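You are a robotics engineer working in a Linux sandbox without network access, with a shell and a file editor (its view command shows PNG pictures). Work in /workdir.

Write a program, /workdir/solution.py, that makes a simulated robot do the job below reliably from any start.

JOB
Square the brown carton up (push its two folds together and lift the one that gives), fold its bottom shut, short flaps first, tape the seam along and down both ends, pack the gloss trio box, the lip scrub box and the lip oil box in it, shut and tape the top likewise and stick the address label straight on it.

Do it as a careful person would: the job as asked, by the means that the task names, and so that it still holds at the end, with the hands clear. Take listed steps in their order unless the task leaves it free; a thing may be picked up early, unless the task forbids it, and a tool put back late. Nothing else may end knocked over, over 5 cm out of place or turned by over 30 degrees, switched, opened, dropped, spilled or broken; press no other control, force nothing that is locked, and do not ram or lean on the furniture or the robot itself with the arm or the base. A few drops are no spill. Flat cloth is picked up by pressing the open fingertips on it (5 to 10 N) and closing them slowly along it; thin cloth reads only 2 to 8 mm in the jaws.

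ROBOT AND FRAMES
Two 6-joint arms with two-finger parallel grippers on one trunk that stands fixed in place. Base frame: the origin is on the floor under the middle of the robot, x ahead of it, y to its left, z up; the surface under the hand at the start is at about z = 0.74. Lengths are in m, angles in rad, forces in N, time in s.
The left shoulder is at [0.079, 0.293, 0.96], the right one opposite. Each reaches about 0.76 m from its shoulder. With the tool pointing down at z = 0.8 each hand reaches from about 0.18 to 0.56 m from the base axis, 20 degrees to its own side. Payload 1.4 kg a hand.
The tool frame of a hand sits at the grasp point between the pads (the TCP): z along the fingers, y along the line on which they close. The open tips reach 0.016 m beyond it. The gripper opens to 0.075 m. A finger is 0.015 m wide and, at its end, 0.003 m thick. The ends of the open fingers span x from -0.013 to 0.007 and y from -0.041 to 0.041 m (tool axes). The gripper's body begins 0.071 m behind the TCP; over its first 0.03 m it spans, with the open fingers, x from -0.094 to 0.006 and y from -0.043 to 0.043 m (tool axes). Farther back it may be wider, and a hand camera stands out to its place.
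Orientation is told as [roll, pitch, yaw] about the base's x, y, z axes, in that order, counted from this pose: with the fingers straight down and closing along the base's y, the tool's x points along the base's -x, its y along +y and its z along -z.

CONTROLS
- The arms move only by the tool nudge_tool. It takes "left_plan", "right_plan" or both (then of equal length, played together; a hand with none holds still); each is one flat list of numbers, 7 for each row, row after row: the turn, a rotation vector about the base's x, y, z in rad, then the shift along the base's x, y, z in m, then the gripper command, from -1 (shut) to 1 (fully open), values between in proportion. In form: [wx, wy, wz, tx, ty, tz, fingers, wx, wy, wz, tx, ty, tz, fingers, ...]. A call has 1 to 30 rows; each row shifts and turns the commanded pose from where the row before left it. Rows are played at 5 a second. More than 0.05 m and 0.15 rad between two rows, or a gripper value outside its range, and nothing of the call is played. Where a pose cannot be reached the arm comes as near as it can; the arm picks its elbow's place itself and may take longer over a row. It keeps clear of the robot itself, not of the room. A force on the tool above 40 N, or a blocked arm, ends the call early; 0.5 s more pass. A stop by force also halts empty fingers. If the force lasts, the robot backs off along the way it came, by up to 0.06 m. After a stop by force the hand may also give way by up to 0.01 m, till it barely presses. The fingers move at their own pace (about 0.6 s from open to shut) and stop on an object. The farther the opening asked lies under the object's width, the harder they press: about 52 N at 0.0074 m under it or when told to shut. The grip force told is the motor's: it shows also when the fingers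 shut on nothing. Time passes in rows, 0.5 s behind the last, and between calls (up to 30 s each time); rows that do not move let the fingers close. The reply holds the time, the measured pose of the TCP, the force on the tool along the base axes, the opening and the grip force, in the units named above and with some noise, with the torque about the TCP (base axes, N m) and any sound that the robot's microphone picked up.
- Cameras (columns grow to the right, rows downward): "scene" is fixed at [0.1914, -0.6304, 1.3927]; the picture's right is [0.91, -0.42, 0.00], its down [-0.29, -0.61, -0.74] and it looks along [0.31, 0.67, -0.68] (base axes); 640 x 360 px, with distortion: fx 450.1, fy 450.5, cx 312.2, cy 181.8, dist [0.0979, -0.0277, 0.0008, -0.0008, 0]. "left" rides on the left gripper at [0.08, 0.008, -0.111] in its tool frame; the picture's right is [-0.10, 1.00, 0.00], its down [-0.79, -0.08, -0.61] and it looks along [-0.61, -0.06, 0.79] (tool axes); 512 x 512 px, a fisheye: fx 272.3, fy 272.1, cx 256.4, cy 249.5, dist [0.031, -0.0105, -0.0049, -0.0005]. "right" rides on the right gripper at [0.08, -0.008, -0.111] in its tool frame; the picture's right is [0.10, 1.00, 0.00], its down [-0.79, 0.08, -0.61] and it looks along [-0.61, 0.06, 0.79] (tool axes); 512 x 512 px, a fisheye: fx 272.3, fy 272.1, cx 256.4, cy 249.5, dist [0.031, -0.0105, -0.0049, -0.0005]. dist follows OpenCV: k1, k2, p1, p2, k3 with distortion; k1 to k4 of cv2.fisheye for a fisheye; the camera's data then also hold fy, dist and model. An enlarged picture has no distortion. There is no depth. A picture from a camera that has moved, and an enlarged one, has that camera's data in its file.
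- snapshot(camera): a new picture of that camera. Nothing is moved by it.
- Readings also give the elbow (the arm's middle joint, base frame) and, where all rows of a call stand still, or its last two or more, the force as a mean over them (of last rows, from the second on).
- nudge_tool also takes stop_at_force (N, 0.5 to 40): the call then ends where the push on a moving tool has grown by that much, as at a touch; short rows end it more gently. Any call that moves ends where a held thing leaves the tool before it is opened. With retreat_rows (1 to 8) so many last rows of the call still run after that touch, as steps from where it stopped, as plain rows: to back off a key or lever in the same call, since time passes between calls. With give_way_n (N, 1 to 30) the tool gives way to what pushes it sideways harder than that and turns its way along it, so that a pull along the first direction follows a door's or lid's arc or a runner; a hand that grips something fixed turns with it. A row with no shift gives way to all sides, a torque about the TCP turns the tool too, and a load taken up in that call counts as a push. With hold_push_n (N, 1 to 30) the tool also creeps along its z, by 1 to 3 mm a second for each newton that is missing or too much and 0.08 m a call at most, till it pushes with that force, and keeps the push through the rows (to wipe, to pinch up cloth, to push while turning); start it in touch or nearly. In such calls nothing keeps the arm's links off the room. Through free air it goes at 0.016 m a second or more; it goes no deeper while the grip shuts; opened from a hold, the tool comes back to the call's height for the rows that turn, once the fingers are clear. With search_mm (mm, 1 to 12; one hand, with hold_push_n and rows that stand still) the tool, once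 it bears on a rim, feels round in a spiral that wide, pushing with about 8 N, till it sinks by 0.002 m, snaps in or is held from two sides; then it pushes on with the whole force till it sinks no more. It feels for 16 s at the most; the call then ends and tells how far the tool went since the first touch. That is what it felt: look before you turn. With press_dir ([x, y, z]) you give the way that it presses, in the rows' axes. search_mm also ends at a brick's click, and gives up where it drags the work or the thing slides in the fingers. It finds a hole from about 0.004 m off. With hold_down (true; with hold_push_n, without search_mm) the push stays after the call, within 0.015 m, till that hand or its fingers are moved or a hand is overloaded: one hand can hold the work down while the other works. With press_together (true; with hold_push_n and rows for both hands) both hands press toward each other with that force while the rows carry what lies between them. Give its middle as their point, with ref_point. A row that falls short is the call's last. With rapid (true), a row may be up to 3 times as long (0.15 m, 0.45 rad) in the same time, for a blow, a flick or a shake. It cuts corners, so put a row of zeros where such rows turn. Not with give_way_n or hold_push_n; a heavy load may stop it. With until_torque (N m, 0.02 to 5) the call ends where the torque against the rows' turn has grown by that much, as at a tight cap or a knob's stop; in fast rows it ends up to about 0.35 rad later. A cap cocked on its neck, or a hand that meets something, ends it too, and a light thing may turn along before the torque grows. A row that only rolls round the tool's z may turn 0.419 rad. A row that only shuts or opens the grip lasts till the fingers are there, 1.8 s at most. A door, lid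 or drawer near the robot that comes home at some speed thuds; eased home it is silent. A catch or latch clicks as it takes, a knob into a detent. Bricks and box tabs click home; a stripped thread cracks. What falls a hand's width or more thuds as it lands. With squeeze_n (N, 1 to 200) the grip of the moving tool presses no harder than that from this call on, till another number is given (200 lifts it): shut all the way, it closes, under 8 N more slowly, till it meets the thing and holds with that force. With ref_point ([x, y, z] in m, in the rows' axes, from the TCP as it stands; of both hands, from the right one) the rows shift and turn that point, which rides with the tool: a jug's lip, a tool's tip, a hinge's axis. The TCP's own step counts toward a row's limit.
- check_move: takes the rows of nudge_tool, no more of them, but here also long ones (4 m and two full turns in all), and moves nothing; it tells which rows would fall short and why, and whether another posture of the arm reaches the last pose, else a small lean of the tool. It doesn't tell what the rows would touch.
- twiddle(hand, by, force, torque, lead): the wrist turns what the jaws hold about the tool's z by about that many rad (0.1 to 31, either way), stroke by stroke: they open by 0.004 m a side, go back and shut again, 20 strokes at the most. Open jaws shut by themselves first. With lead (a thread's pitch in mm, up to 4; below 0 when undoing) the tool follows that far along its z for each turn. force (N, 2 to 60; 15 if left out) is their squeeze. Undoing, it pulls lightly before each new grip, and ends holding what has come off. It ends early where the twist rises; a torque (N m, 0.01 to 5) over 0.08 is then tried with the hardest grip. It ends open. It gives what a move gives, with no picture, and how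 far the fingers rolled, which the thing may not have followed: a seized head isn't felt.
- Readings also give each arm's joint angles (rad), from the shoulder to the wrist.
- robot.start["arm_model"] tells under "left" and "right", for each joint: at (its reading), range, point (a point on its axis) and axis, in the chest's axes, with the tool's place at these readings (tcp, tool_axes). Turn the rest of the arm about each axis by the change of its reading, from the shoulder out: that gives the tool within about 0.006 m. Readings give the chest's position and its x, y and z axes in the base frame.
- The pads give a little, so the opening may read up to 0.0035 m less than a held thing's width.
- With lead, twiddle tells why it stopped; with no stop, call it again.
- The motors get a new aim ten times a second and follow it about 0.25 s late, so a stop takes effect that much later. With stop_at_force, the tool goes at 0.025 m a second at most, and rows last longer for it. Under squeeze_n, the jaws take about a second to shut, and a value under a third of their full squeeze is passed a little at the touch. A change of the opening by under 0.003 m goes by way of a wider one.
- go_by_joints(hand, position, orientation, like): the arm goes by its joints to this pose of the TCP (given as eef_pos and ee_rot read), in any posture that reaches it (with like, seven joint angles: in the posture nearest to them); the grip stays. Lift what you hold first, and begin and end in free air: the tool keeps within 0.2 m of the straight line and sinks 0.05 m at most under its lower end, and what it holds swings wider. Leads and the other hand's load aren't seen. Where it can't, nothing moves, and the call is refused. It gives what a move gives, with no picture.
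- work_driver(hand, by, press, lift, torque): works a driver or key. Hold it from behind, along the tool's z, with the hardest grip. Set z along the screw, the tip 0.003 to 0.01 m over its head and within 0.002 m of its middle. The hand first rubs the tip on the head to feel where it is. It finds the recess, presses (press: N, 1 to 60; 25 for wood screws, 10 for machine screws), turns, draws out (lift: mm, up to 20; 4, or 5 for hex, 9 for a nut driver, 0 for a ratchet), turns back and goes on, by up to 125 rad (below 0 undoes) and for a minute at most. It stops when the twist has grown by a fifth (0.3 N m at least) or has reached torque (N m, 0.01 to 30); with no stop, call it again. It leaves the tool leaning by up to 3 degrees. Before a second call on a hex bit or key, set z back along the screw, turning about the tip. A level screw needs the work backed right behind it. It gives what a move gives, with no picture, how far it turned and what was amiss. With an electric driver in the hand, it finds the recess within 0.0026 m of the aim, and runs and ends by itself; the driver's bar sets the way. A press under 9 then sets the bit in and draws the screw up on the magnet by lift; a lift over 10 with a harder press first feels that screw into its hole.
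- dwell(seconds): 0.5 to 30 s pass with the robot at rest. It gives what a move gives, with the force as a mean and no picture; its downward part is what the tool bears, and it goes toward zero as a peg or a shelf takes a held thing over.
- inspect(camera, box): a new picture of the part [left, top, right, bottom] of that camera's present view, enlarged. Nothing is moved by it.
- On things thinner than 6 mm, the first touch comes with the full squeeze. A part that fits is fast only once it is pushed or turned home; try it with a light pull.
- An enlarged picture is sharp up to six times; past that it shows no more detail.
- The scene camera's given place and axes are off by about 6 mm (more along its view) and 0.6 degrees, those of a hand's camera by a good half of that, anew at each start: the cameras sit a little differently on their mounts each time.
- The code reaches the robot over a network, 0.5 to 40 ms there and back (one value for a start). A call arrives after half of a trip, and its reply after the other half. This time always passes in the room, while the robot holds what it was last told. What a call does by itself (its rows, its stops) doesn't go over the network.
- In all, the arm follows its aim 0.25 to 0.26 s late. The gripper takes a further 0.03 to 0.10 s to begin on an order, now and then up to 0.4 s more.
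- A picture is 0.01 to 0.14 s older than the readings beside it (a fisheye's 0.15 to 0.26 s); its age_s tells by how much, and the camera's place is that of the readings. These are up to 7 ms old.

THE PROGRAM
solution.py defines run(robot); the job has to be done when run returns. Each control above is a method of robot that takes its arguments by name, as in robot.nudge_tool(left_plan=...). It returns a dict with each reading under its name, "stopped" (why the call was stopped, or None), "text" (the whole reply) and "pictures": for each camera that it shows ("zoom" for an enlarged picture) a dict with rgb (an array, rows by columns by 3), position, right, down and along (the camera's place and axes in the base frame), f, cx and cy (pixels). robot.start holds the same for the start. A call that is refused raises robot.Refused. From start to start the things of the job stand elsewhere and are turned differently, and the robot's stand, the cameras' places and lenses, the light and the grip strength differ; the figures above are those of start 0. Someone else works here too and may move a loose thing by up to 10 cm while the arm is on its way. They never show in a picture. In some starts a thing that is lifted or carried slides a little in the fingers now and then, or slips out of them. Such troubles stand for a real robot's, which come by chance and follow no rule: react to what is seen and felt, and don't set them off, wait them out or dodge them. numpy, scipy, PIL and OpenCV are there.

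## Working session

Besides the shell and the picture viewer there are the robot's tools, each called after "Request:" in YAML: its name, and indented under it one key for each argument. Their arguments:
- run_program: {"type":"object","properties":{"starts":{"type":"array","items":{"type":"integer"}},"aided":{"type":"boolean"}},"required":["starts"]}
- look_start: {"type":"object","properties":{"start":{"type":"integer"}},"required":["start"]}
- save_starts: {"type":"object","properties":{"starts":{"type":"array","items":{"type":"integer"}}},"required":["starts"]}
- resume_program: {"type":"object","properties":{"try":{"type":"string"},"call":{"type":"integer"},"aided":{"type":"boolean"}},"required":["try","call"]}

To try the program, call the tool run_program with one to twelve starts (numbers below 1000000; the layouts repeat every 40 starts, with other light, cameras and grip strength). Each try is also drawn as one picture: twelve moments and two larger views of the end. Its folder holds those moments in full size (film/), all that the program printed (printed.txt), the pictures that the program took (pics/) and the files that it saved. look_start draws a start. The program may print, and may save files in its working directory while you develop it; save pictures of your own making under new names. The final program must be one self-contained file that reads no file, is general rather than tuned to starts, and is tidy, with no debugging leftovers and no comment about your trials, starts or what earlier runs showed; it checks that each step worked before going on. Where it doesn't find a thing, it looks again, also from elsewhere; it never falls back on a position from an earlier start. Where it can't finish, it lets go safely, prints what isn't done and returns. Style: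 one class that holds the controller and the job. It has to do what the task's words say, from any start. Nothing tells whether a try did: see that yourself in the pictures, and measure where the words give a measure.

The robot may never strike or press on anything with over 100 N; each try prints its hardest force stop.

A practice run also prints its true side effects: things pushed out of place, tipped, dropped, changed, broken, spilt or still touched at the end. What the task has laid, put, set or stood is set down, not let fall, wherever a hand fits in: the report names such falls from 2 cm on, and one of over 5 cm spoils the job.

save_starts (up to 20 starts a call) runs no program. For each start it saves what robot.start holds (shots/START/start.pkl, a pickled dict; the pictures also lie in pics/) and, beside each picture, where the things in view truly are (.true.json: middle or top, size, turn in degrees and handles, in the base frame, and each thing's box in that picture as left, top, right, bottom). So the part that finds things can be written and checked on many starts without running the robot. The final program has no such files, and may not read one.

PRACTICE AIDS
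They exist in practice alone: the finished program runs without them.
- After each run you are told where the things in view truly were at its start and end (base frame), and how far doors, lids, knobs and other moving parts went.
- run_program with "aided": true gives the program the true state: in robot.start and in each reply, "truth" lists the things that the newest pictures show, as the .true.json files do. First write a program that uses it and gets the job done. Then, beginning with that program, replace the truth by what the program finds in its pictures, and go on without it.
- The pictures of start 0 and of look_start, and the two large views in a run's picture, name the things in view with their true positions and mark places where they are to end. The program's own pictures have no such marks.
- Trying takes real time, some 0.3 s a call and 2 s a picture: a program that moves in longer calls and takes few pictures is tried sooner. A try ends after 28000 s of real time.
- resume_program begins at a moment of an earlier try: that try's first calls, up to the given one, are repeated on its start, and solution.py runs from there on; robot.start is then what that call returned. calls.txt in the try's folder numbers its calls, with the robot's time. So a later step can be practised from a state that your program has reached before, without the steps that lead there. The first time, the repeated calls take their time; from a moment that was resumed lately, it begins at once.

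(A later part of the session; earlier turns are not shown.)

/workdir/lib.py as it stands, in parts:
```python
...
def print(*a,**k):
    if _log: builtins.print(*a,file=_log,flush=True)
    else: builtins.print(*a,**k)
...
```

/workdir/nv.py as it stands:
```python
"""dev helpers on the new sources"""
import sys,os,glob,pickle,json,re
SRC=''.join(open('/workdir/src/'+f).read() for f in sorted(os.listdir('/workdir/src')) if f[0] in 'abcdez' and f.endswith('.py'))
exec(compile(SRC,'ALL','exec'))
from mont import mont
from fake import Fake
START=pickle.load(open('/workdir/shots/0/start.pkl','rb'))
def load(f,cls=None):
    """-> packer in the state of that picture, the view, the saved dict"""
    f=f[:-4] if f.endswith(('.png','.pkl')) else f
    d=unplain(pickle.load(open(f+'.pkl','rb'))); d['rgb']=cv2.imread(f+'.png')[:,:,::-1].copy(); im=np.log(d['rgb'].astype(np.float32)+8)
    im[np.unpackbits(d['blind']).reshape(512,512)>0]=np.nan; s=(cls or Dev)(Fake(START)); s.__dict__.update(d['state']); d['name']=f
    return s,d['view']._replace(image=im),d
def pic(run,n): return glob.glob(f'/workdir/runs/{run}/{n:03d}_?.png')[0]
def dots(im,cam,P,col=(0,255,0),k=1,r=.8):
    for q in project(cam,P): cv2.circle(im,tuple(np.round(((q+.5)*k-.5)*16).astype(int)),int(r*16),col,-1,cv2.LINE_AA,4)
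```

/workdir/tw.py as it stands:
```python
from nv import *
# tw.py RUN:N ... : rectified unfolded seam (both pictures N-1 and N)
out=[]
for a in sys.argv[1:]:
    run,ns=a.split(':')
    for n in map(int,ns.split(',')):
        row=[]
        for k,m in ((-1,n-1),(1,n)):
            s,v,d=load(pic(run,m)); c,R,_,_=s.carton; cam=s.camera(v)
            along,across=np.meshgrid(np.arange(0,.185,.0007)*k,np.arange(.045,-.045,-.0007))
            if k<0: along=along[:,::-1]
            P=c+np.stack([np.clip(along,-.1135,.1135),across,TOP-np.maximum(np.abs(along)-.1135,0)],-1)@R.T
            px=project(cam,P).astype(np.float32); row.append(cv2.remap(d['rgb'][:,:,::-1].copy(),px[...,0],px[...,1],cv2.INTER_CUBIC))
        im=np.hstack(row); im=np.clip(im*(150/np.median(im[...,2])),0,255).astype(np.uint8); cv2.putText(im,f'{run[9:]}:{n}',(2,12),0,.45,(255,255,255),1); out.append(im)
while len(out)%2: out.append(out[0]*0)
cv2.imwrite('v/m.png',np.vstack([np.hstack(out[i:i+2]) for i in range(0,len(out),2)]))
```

View /workdir/v/m.png

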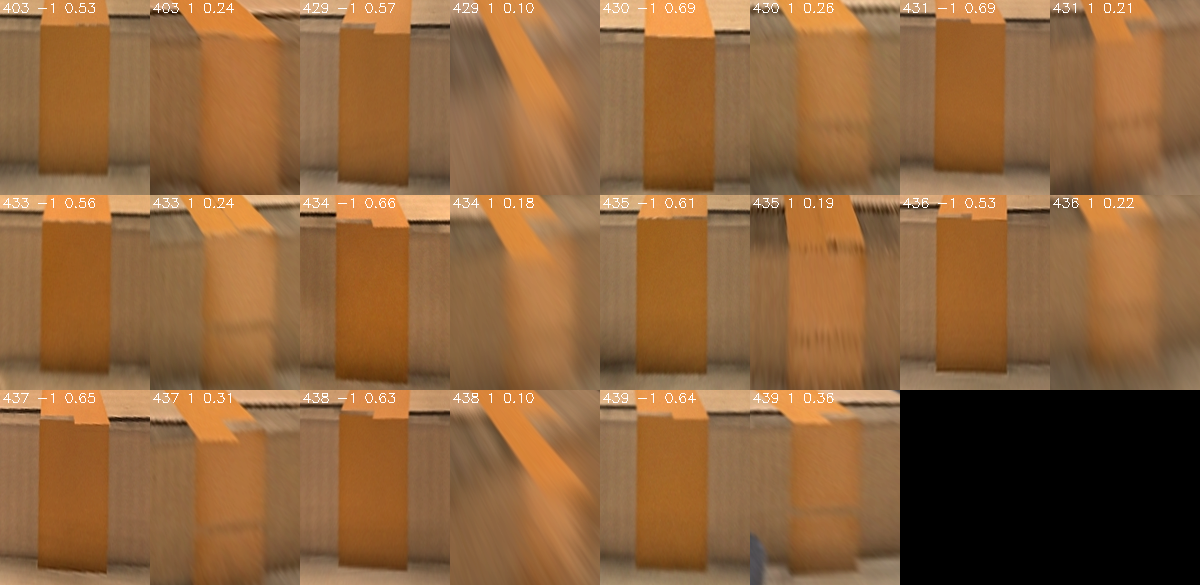

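```bash
cd /workdir && A=""; for r in $(ls runs | grep ^063_ | grep -v 432); do n=$(grep " seam " runs/$r/log.txt | awk '{print $1}' | tr -d '#' | head -1); A="$A $r:$n"; done; python3 tw.py $A; grep " seam " runs/063_*/log.txt | grep -E '\.[#.]*$' | sed 's/runs.063_start//; s/.log.txt://'| grep -E 'seam.*\.'; for r in 063_start435 063_start436; do awk '/^STEP/{on=($2==6)} on' runs/$r/moves.txt | grep -B1 "roller aim" | grep -v "^--" | sed -n 5,20p | paste - - | sed -E 's/^.*r:[-0-9,]+ lag([-0-9,]+) F([-0-9,]+) off([0-9]+).*l:[-0-9,]+ lag([-0-9,]+) F([-0-9,]+) [^h]*(heard[^\t]*)?\t *roller aim/F\2 off\3 L\4 \6/' | cut -c1-190; done
```

```text
430  #92 seam .........................................###....###########
F6,-1,-3 off42 L11,-12,11  -138,-50,72 at -139,-49 side -2 | true gun c -140,4,158 handle -94,4,242 carton -2,-1,0 0,0,0
F12,-3,-2 off52 L8,-9,8  -126,-52,72 at -122,-53 side 2 | true gun c -131,3,156 handle -85,3,239 carton -2,-4,0 0,0,0
F13,-6,0 off70 L8,-8,8  -122,-54,72 at -120,-54 side 2 | true gun c -130,3,156 handle -84,4,239 carton -2,-4,0 0,0,0
F9,-5,-9 off70 L6,-6,8  -120,-44,72 at -117,-52 side 4 | true gun c -130,4,157 handle -83,6,240 carton -4,-5,1 0,0,0
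F8,-4,-9 off69 L6,-6,8 heard: rip -120,-34,72 at -114,-34 side 1 | true gun c -125,8,175 handle -75,8,256 carton -4,-6,0 0,0,0
F6,-4,-8 off61 L6,-6,8  -120,-24,72 at -115,-27 side 0 | true gun c -124,9,181 handle -75,8,263 carton -4,-6,0 0,0,0
F5,-4,-9 off55 L6,-6,8 heard: rip -120,-13,72 at -116,-15 side -2 | true gun c -125,9,194 handle -76,9,276 carton -4,-6,0 0,0,0
F1,0,-5 off34 L6,-6,9  -120,-3,72 at -103,7 side -8 | true gun c -113,13,215 handle -69,9,300 carton -4,-6,0 0,0,0
F6,1,-2 off53 L11,-10,9  -138,-50,72 at -138,-50 side -1 | true gun c -147,3,146 handle -102,2,230 carton -8,-1,0 0,0,0
F13,-2,-4 off57 L7,-9,7  -126,-52,72 at -119,-58 side 1 | true gun c -138,0,139 handle -96,0,224 carton -7,-3,0 0,0,0
F14,-4,-4 off77 L7,-8,7  -119,-54,72 at -117,-58 side 3 | true gun c -137,-1,138 handle -94,1,223 carton -7,-3,0 0,0,0
F8,-6,-8 off78 L6,-8,7  -117,-44,72 at -117,-46 side 4 | true gun c -131,0,152 handle -85,1,235 carton -8,-4,0 0,0,0
F8,-6,-9 off84 L7,-8,7  -117,-34,72 at -115,-38 side 3 | true gun c -130,2,159 handle -85,3,243 carton -8,-4,0 0,0,0
F6,-5,-7 off73 L7,-7,7 heard: rip -117,-24,72 at -115,-19 side -3 | true gun c -127,5,178 handle -80,3,261 carton -8,-4,0 0,0,0
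F6,-5,-8 off62 L7,-7,7 heard: rip -117,-13,72 at -115,-10 side -3 | true gun c -128,6,187 handle -80,3,270 carton -8,-4,0 0,0,0
F3,-2,-8 off52 L8,-7,7  -117,-3,72 at -117,4 side -5 | true gun c -128,7,201 handle -81,5,284 carton -8,-4,0 0,0,0
```

View /workdir/v/m.png

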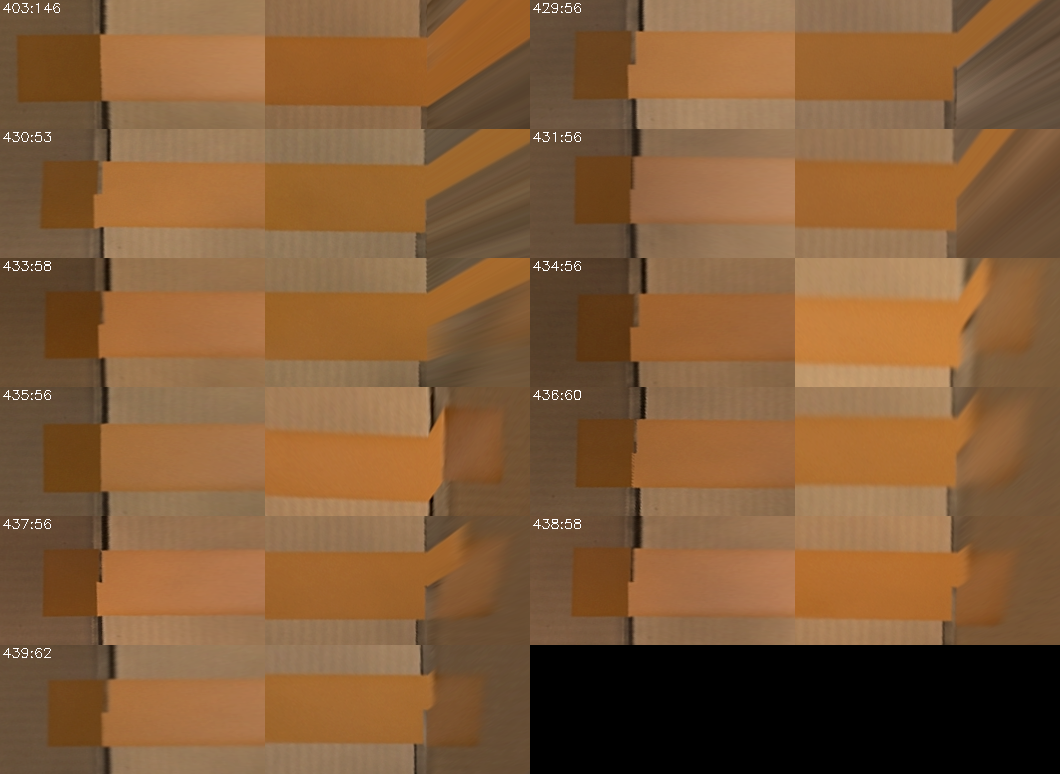

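```bash
cd /workdir && cat > t65.py <<'E'
import re,sys,numpy as np
for run in sys.argv[1:]:
  for step in ('6','13'):
    on=False; out=[]; heard=''
    for l in open(f'runs/{run}/moves.txt'):
        if l.startswith('STEP'): on=l.split()[1]==step
        m=on and re.search(r'roller aim (\S+) at (\S+) side (\S+) \| true gun c (\S+) handle (\S+)',l)
        if m:
            aim=eval(m[1]); c,h=[np.array(eval(m[i]),float) for i in (4,5)]; d=complex(*(h-c)[[0,2]])
            r=d/complex(-93,16.5); r/=abs(r); p=complex(c[0],c[2])+r*complex(141,50)
            if aim[0]>50 and aim[1]<-15 and '*' not in ''.join(out): out.append(f'{p.real:.0f},{p.imag-53.5:.0f}/{180+np.degrees(np.angle(r)):.0f}'+'r'*('rip' in heard)+'*'*('snap' in heard))
        heard=l
    if out: print(run[9:],step,*out)
E
python3 t65.py 062_start418 061_start372 061_start375 062_start424 062_start422 $(ls runs | grep ^063_)
```

```text
418 6 125,-18/36 126,-32/37 126,-49/37 126,-57/46*
418 13 125,-22/40r 124,-24/39 124,-36/40 125,-51/40r 125,-52/48r*
372 6 125,-17/37r 123,-18/36 124,-33/37 125,-47/37 125,-51/46*
372 13 125,-17/37r 126,-22/39r 127,-38/39 124,-45/39r 125,-49/47*
375 6 125,-15/38r 123,-25/38 123,-31/39 124,-50/39 124,-50/46*
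424 6 126,-19/35r 125,-27/36 124,-46/36r 126,-56/47*
424 13 125,-21/40r 124,-21/38 124,-34/39 126,-48/39r 125,-49/47*
422 6 123,-24/37r 124,-24/36 122,-32/37 124,-47/38 125,-55/47 126,-53/55*
422 13 124,-26/39r 127,-27/39 126,-36/39 126,-50/39r 124,-47/47 128,-47/55*
403 6 124,-22/39r 126,-25/39 125,-43/40r 124,-46/40 127,-54/40 131,-75/49 126,-32/41r 124,-30/40 125,-40/40 124,-55/40 124,-61/41 130,-74/50
403 13 125,-22/40r 123,-25/38r 124,-37/39 123,-50/40r 125,-57/40r*
429 6 124,-23/38 123,-36/38 122,-44/38 125,-58/40 123,-58/47*
429 13 125,-22/40r 126,-24/39 127,-35/40 126,-46/40r 125,-54/40r*
430 6 125,-23/40r 126,-37/40 123,-47/40 124,-53/40 124,-58/48*
430 13 124,-19/40r 124,-22/40 124,-36/41 126,-47/41r 126,-55/41r*
431 6 125,-21/40r 123,-23/38r 125,-35/40 124,-45/39 124,-57/40 124,-59/48*
431 13 125,-21/40r 125,-24/39 125,-34/40 125,-44/39r 125,-56/40r*
433 6 125,-22/39 124,-35/39 124,-46/39 124,-55/40 122,-59/47*
433 13 124,-18/40r 126,-22/39r 123,-33/39 125,-44/40r 127,-55/41r*
434 6 125,-22/39r 125,-26/38 124,-35/39 124,-46/39 125,-54/39 123,-60/48*
434 13 127,-23/41r 126,-25/40 124,-33/40 125,-44/40r 124,-54/40r*
435 6 124,-16/39r 125,-23/39r 126,-39/39 125,-61/40 125,-66/40 126,-57/46 128,-55/55*
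435 13 125,-12/40r 125,-19/40 124,-39/40r 126,-49/41r 126,-54/41r*
436 6 125,-24/38 124,-37/39 124,-50/38 125,-54/39 125,-59/47*
436 13 124,-25/39 125,-36/39 125,-47/39r 127,-58/40r*
437 6 122,-18/39r 124,-22/38r 122,-34/38 123,-45/39 122,-54/39 124,-61/48*
437 13 125,-19/39r 127,-23/40r 125,-34/40 126,-46/40r 126,-54/40r*
438 6 125,-29/38r 125,-26/38 124,-35/35 125,-41/35 124,-51/35 123,-59/47*
438 13 125,-22/40r 126,-22/39 126,-34/37 126,-44/36r 127,-53/37r*
439 6 125,-30/37 125,-39/37 125,-48/37 125,-53/37 124,-52/46 127,-52/55*
439 13 125,-20/40r 125,-24/39 124,-34/39 126,-46/39r 125,-55/40r*
```

```bash
cd /workdir && sed -i "s/if aim\[0\]>50 and aim\[1\]<-15 and/if (ALL or aim[0]>50 and aim[1]<-15) and/; s/^import re,sys,numpy as np/import re,sys,os,numpy as np\nALL=os.environ.get('ALL')/" t65.py && ALL=1 python3 t65.py 063_start431 063_start436 062_start418 | sed 's/\/[0-9]*//g'; grep -h -o "heard: .*" runs/063_start431/moves.txt | sort | uniq -c;  for st in 6 13; do awk -v s=$st '/^STEP/{on=($2==s)} on' runs/063_start431/moves.txt | grep -B1 "roller aim" | grep -v "^--" | tail -16 | paste - - | sed -E 's/^[0-9]+ (t[0-9]+).*r:[-0-9,]+ lag([-0-9,]+) F([-0-9,]+) off([0-9]+).*l:[-0-9,]+ lag([-0-9,]+) F([-0-9,]+) [^h]*(heard[^\t]*)?\t *roller aim/\1 F\3 off\4 L\5 \7/' | cut -c1-190; done
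```

```text
431 6 -170,-52 -154,-51 -143,-51 -130,-51 -129,-51 -128,-49 -127,-34r -127,-20 -127,-12r -119,8 -117,17 -117,15 -103,12 -96,12r -95,12 -85,12r -66,12r -38,12r -24,12r 10,11r 32,11r 57,11r 71,12r 89,12r 92,12r 100,12 106,12 127,-11 125,-21r 123,-23r 125,-35 124,-45 124,-57 124,-59*
431 13 -163,-50 -152,-49 -139,-47 -126,-49r -127,-48 -127,-36r -127,-27 -126,-19r -124,-8 -119,7 -120,11 -117,21 -96,15 -90,11r -85,11 -76,11r -56,11r -38,11r -17,11r 12,11r 38,11r 59,12r 74,12r 94,12r 96,12 105,12 124,-4 125,-21r 125,-24 125,-34 125,-44r 125,-56r*
436 6 -168,-62 -156,-58 -143,-57 -129,-64 -130,-65 -129,-51 -126,-44 -127,-25r -129,-16r -128,-2 -125,8 -116,12 -103,13 -99,12r -102,12 -91,12r -65,12r -49,12r -23,11r -1,11r 28,12r 52,12r 67,11r 85,11r 93,12r 95,11 106,12 126,-11 125,-22r 125,-24 124,-37 124,-50 125,-54 125,-59*
436 13 -167,-51 -152,-54 -141,-52 -128,-56 -130,-55 -129,-43r -127,-32r -125,-25 -128,-10r -120,5 -122,9 -117,11 -97,13 -93,11r -91,11 -84,11 -62,11r -42,11r -22,10r 5,11r 34,11r 53,12r 73,11r 90,11 96,10r 101,10 108,12 131,-18 126,-24r 124,-25 125,-36 125,-47r 127,-58r*
418 6 -172,-51 -156,-51 -144,-48 -131,-52 -129,-52 -130,-52 -126,-36 -128,-23r -127,-17r -127,-4 -121,9 -116,12 -101,13 -90,12r -91,12 -90,12r -67,12r -43,12r -24,12r 4,11r 31,11r 53,11r 70,12r 89,12r 100,12r 102,13 111,10 125,-11 124,-17r 125,-18 126,-32 126,-49 126,-57*
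418 13 -170,-44 -154,-45 -145,-44 -126,-48r -126,-41 -126,-41 -124,-30r -125,-20r -128,-11 -120,5 -121,8 -111,14 -94,14 -88,11r -85,11 -78,12 -58,11r -36,11r -18,11r 7,11r 36,11r 57,12r 75,11r 96,12r 99,12 107,12 125,-10 125,-22r 124,-24 124,-36 125,-51r 125,-52r*
     30 heard: rip
      2 heard: snap
      1 heard: snap, rip
t724 F2,-4,-1 off10 L6,-4,10  115,8,40 at 115,8 side 0 | true gun c 186,9,192 handle 271,7,237 carton -6,-7,1 0,0,0
t725 F2,-2,-5 off17 L6,-4,10  121,8,40 at 135,-13 side 5 | true gun c 198,7,174 handle 279,8,225 carton -6,-7,1 0,0,0
t727 F-3,1,-1 off26 L8,-5,11 heard: rip 135,-16,40 at 127,-23 side 13 | true gun c 202,3,161 handle 285,4,208 carton -6,-7,1 0,0,0
t728 F-8,4,0 off35 L8,-5,11 heard: rip 127,-28,40 at 122,-25 side 2 | true gun c 203,17,157 handle 287,19,202 carton -3,-8,1 0,0,3
t730 F-9,4,0 off43 L7,-4,11  122,-40,40 at 120,-36 side -1 | true gun c 202,21,147 handle 285,23,194 carton -1,-8,1 0,0,3
t731 F-10,5,1 off45 L6,-4,11  120,-50,40 at 119,-47 side 0 | true gun c 202,23,136 handle 285,24,182 carton 0,-9,1 0,0,4
t732 F-8,3,0 off50 L6,-4,11  120,-58,40 at 118,-58 side 1 | true gun c 201,22,125 handle 284,25,172 carton 0,-9,1 0,0,4
t734 F-6,4,-6 off39 L6,-4,11 heard: snap 118,-57,48 at 120,-60 side -3 | true gun c 182,21,133 handle 257,24,191 carton 0,-9,1 0,0,4
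t1394 F2,-2,3 off4 L7,-5,14  106,4,40 at 104,4 side 4 | true gun c 176,5,192 handle 260,5,237 carton -4,-4,-2 0,0,1
t1394 F0,-5,-1 off16 L7,-5,14  112,4,40 at 111,4 side 1 | true gun c 184,6,192 handle 267,4,237 carton -4,-4,-2 0,0,1
t1395 F0,-4,-5 off17 L7,-5,14  118,4,40 at 131,-11 side 2 | true gun c 196,6,181 handle 277,5,231 carton -4,-4,-2 0,0,1
t1397 F-4,2,0 off31 L9,-6,15 heard: rip 131,-20,40 at 126,-26 side 8 | true gun c 202,4,161 handle 285,4,208 carton -4,-4,-2 0,0,1
t1399 F-9,3,0 off41 L9,-6,15  126,-32,40 at 124,-29 side 0 | true gun c 203,8,157 handle 286,5,203 carton -4,-4,-2 0,0,1
t1401 F-9,3,0 off47 L9,-6,15  124,-44,40 at 124,-39 side -3 | true gun c 202,10,148 handle 285,7,195 carton -4,-4,-2 0,0,1
t1402 F-10,4,1 off50 L9,-6,15 heard: rip 124,-54,40 at 124,-50 side -2 | true gun c 202,9,138 handle 284,7,184 carton -4,-4,-2 0,0,1
t1403 F-9,4,-1 off53 L9,-6,15 heard: snap, rip 124,-62,40 at 124,-62 side -1 | true gun c 201,8,126 handle 283,6,173 carton -4,-4,-2 0,0,1
```

```bash
cd /workdir && cat > t67.py <<'E'
import re,sys,numpy as np
for step in ('6','13'):
  A=[]
  for run in sys.argv[1:]:
    on=False; rows=[]; heard=''
    for l in open(f'runs/{run}/moves.txt'):
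        if l.startswith('STEP'): on=l.split()[1]==step
        m=on and re.search(r'roller aim (\S+) at (\S+) side (\S+) \| true gun c (\S+) handle (\S+) carton (\S+) (\S+)',l)
        if m:
            aim=eval(m[1]); c,h,k,rot=[np.array(eval(m[i]),float) for i in (4,5,6,7)]; d=complex(*(h-c)[[0,2]])
            r=d/complex(-93,16.5); r/=abs(r); p=complex(c[0],c[2])+r*complex(141,50)
            rows.append((p.real,p.imag-53.5,c[1]+(c[1]-h[1])*1.3,k[1]-np.radians(rot[2])*p.real,float(m[3]),'rip' in heard))
            if 'snap' in heard: break
        heard=l
    if len(rows)<25: continue
    R=np.array(rows); ph=[(R[:,0]<-140),(R[:,0]>-135)&(R[:,0]<-120)&(R[:,1]<-25),(R[:,0]<-90)&(R[:,1]>-25),(abs(R[:,0]+50)<40),(abs(R[:,0]-50)<58),(R[:,0]>118)&(R[:,1]>-30),(R[:,0]>118)&(R[:,1]<=-30)]
    a=[[R[p,j].mean() for p in ph] for j in (2,3,4)]; A.append(a)
    print(run[9:],step,'roller',*[f'{x:3.0f}' for x in a[0]],'| seam',*[f'{x:3.0f}' for x in a[1]],'| lag',*[f'{x:3.0f}' for x in a[2]],'| rips',*[f'{z:.0f}' for x,z,_,_,_,r in R if r and x<-120],';',*[f'{z:.0f}' for x,z,_,_,_,r in R if r and x>118])
  print('mean',np.nanmean(A,0).round(0).tolist())
E
python3 t67.py 062_start418 061_start372 061_start375 062_start424 062_start422 062_start421 $(ls runs | grep ^063_) 2>/dev/null
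```

```text
418 6 roller   4   1   9  10  11  13  19 | seam  -5  -7  -8  -8  -7 -19 -32 | lag   0   2  -1  -0  -1  11  14 | rips -23 -17 ; -17
372 6 roller   4   3   9   7   8  12  23 | seam  -2  -5  -5  -6  -4 -14 -28 | lag  -2   2  -0   2   2   7   7 | rips -29 -10 ; -17
375 6 roller   9   8  11   8   7  14  25 | seam  -2  -6  -6  -6  -4 -12 -22 | lag  -0   2   0   5   3   7   4 | rips -25 -5 ; -15
424 6 roller   4   3   9   8   8  10  20 | seam  -4  -7  -8  -8  -8 -20 -28 | lag   0   2  -1   1   1  12   8 | rips -18 ; -22 -19 -46
422 6 roller   4   3  10   7   8  11  24 | seam  -2  -5  -5  -5  -4 -10 -18 | lag  -0   2  -0   4   3   8   0 | rips -19 ; -24
421 6 roller   5   3  12  10   9  12  19 | seam  -2  -5  -5  -6  -4 -17 -27 | lag   0   3  -2   2   1  10   9 | rips -18 ; -21 -20
403 6 roller   7   9  13  11  11  10  15 | seam  -5  -8  -8  -9  -8  -8 -14 | lag   0   1  -1   2   1   5   4 | rips -30 -27 4 ; -22 -43 -32
429 6 roller   1   1   7   8   6   6  17 | seam  -4  -6  -6  -6  -5  -7 -15 | lag   0   1  -0  -1   1   6   0 | rips -22 ; -23
430 6 roller  -1  -5   4   4   1   3  15 | seam   0  -1  -2  -3  -4  -7 -17 | lag  -0   2  -1   0   2   3  -0 | rips -21 -11 ; -22 -23
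431 6 roller   4   6  12  11   8   7  19 | seam  -5  -9 -10 -10  -7  -9 -17 | lag   0   2  -0   2   2   7  -1 | rips -34 -12 ; -21 -23
433 6 roller   3  -0   8   7   7   6  21 | seam  -3  -6  -6  -7  -7 -11 -22 | lag   0   2  -2   2   2   6  -1 | rips -20 ; -22
434 6 roller   5   0   9   9   8   7  20 | seam  -3  -5  -6  -7  -8 -13 -23 | lag   0   2  -1   0   1   8   2 | rips -19 ; -22
435 6 roller   3   4  10   7   8  12  17 | seam  -1  -5  -6  -6  -5  -7 -12 | lag  -0   2  -0   4   3   2   1 | rips -28 -9 ; -16 -23
436 6 roller   3   1   9  10   9   8  18 | seam  -1  -4  -4  -4  -4  -8 -17 | lag   0   2  -2  -2  -1   5   2 | rips -25 -16 ; -22
437 6 roller   5   3   9   8  10  12  26 | seam  -5  -6  -6  -6  -7 -12 -23 | lag   1   2  -1   2   3   6   0 | rips -20 -9 ; -18 -22
438 6 roller   3   2  11   9  13   8  23 | seam  -2  -5  -5  -6  -6  -8 -26 | lag   1   1  -2  -0  -1  10  11 | rips -13 ; -29
439 6 roller   4   2  11  12   9   9  21 | seam  -5  -7  -8  -9  -7 -12 -27 | lag   0   3  -2   0   0   8   4 | rips -20 -15 ; -22
mean [[4.0, 3.0, 9.0, 8.0, 8.0, 10.0, 20.0], [-3.0, -6.0, -6.0, -7.0, -6.0, -11.0, -22.0], [-0.0, 2.0, -1.0, 1.0, 1.0, 7.0, 4.0]]
418 13 roller   3   2   3   1   5   6  12 | seam  -3  -3  -3  -3  -3  -3  -4 | lag  -1  -1  -0   5   2   7  -2 | rips -48 -30 -20 ; -22 -51 -52
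372 13 roller   0   2   1  -2   2   4  11 | seam   0   0   0   0   0   0  -1 | lag  -1  -1  -1   4   4   3  -4 | rips -40 -14 ; -17 -22 -45
424 13 roller   4   2   4   1   3   2   7 | seam  -4  -4  -4  -4  -4  -4  -4 | lag  -0  -1  -1   4   2   5  -2 | rips -44 -25 -19 ; -21 -48
422 13 roller   3   4   4   3   5  11  16 | seam  -3  -3  -3  -3  -3  -3  -3 | lag   1   0   2   6   7   5  -4 | rips -32 -17 ; -26 -50
403 13 roller   5   3   7   3   5   5   9 | seam  -1  -2  -2  -2  -2  -3  -7 | lag  -0   2  -2   4   4   6   2 | rips -38 -9 ; -22 -25 -50 -57
429 13 roller   1   4   1  -3   1   2   9 | seam  -2  -2  -2  -2  -2  -2  -5 | lag   2  -4   2   7   4   6   0 | rips -44 -39 -18 ; -22 -46 -54
430 13 roller  -1  -1   2  -7  -4  -5   3 | seam   2   2   2   2   2   2   2 | lag   1  -1  -2   8   6   7  -2 | rips -44 -37 -17 -36 -18 ; -19 -47 -55
431 13 roller   2   3   3   1   4   8  12 | seam  -1  -2  -2  -3  -5  -6  -6 | lag   0  -2   0   5   4   3  -2 | rips -49 -36 -19 ; -21 -44 -56
433 13 roller   4   2   4  -2  -0   2   7 | seam  -1  -1  -1  -1  -1  -2  -5 | lag   0   1  -0   6   5   3   0 | rips -38 -19 ; -18 -22 -44 -55
434 13 roller   1   2   3   0   1  -1   7 | seam  -2  -2  -2  -2  -2  -2  -2 | lag   2  -2   0   5   4   6  -2 | rips -50 -35 -18 ; -23 -44 -54
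435 13 roller   5   2   7  -1   2   5   9 | seam   0   0   0   0   0   0   0 | lag   0   1  -0   7   5   2  -1 | rips -33 -16 ; -12 -39 -49 -54
436 13 roller   2   2   5   5   5   3  12 | seam  -4  -4  -4  -4  -4  -4  -6 | lag   0  -1   0   1   2   7  -1 | rips -43 -32 -10 ; -24 -47 -58
437 13 roller   3   4   4  -3   2   4  11 | seam   1  -1  -1  -2  -4  -5  -5 | lag   1  -2   0   8   7   5  -2 | rips -44 -28 -11 4 ; -19 -23 -46 -54
438 13 roller   2   1   3  -1   3   7  11 | seam   0   0   0   0   0   0 -11 | lag   0  -1   1   6   4   3   9 | rips -47 -35 -9 ; -22 -44 -53
439 13 roller  -2   1   2   0   2   2   9 | seam   2   0  -1  -0  -1  -1  -2 | lag   0  -1  -0   4   3   6  -2 | rips -49 -32 -19 ; -20 -46 -55
mean [[2.0, 2.0, 4.0, -0.0, 2.0, 4.0, 10.0], [-1.0, -1.0, -2.0, -2.0, -2.0, -2.0, -4.0], [0.0, -1.0, -0.0, 5.0, 4.0, 5.0, -1.0]]
```

```bash
cd /workdir; wc -l src/*.py solution.py; cat b.sh; grep -n "def " src/e_job.py
```

```text
   225 src/a_base.py
   241 src/ba_vision.py
   224 src/bb_things.py
   299 src/c_move.py
   349 src/d_see.py
   851 src/e_job.py
   170 src/z_dev.py
  2358 solution.py
  4717 total
#!/bin/sh
# ./b.sh final | ./b.sh LAST [RUN STEP]
cd /workdir
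cat src/a_base.py src/ba_vision.py src/bb_things.py src/c_move.py src/d_see.py src/e_job.py > solution.py
[ "$1" = final ] && exit
cat src/z_dev.py >> solution.py
echo "LAST = ${1:-99}" >> solution.py
if [ -n "$2" ]; then echo "RESUME = ('$2', $3)" >> solution.py; grep "^STEP $3 " runs/$2/log.txt; else echo "RESUME = None" >> solution.py; fi
python3 -m py_compile solution.py
4:    def free_spot(self, wish, needs, margin, ignore=(), avoid=None, reach=1):
14:    def ease_of(self, h, name, grasps, *goals):
18:    def pick(self, h, name, grasps, *goals):
48:    def topple(self, h):
55:    def hold(self, h, name, origin, grasp):
60:    def check_hold(self, h):
67:    def set_down(self, h, goal):
81:    def put(self, h, goal):
86:    def slide(self, name, goal, holds, force):
98:    def rake(self, h, name):
114:    def shift_box(self, name, tries, reach, avoid=None):
125:    def park(self, name):
132:    def fetch(self, name):
143:    def survey(self):
167:    def make_room(self):
183:    def lay_flat(self):
199:    def square(self):
206:    def open_tube(self):
219:        def left(lean, out=0, lift=0, force=None):
223:        def right(angle, lean, out=0, lift=0, force=None):
227:        def squeeze(push, angle, left_lean, right_lean):
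271:    def lead_carton(self, goal):
307:    def place_carton(self, work):
316:    def stand_up(self):
321:    def roll_path(self, axis, most, after, h, grasp):
330:        def way(angle, out=0, lift=0, push=0):
343:    def roll(self):
370:    def turn_over(self):
378:    def flap_point(self, kind, h, angle, out, radius):
384:    def flap_way(self, kind, h, R, angle, out=0, force=None, radius=.064):
388:    def flap_axes(self, kind, h, angle):
393:    def set_flaps(self, kind, angle, hands=HANDS):
398:    def fold_pair(self, kind, usual):
404:        def push(h, R, *where):
407:        def back(h, R, out=0, force=None):
410:        def ready(h, R):
413:        def path(h, R):
452:    def spread_long_flaps(self):
454:        def pull(h, R, angle, out=0, size=0, radius=.064):
458:        def path(h, R):
473:    def sink_short_flaps(self):
475:        def push(h, option, angle, out=0, force=None):
499:    def fold_short_flaps(self):
517:    def fold_long_flaps(self):
530:    def shift_gun(self, *goals):
543:    def take_gun(self):
552:    def put_gun_back(self):
559:    def gun_way(self, along, over, pitch, force=None):
566:    def beside_gun(self, options, way_of, places):
571:    def hold_long_flaps(self):
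585:    def hold_beside_seam(self):
597:    def roll_on(self, hold, along, over, pitch, push=None, pull=0):
610:    def lay_tape(self):
652:    def tape(self):
680:    def stow(self, name, grasp, off=None):
688:        def path(option):
719:    def pack(self, name):
736:    def label(self):
741:        def pinch(R, back, lift=0, grip=0):
744:        def lay(R, angle, lift=0):
767:        def dab(along, across):
783:    def check_label(self, place):
795:    def steps(self):
796:        def shut(end):
806:    def withdraw(self):
826:    def attempt(self, name, step):
841:    def work(self):
850:def run(robot):
```

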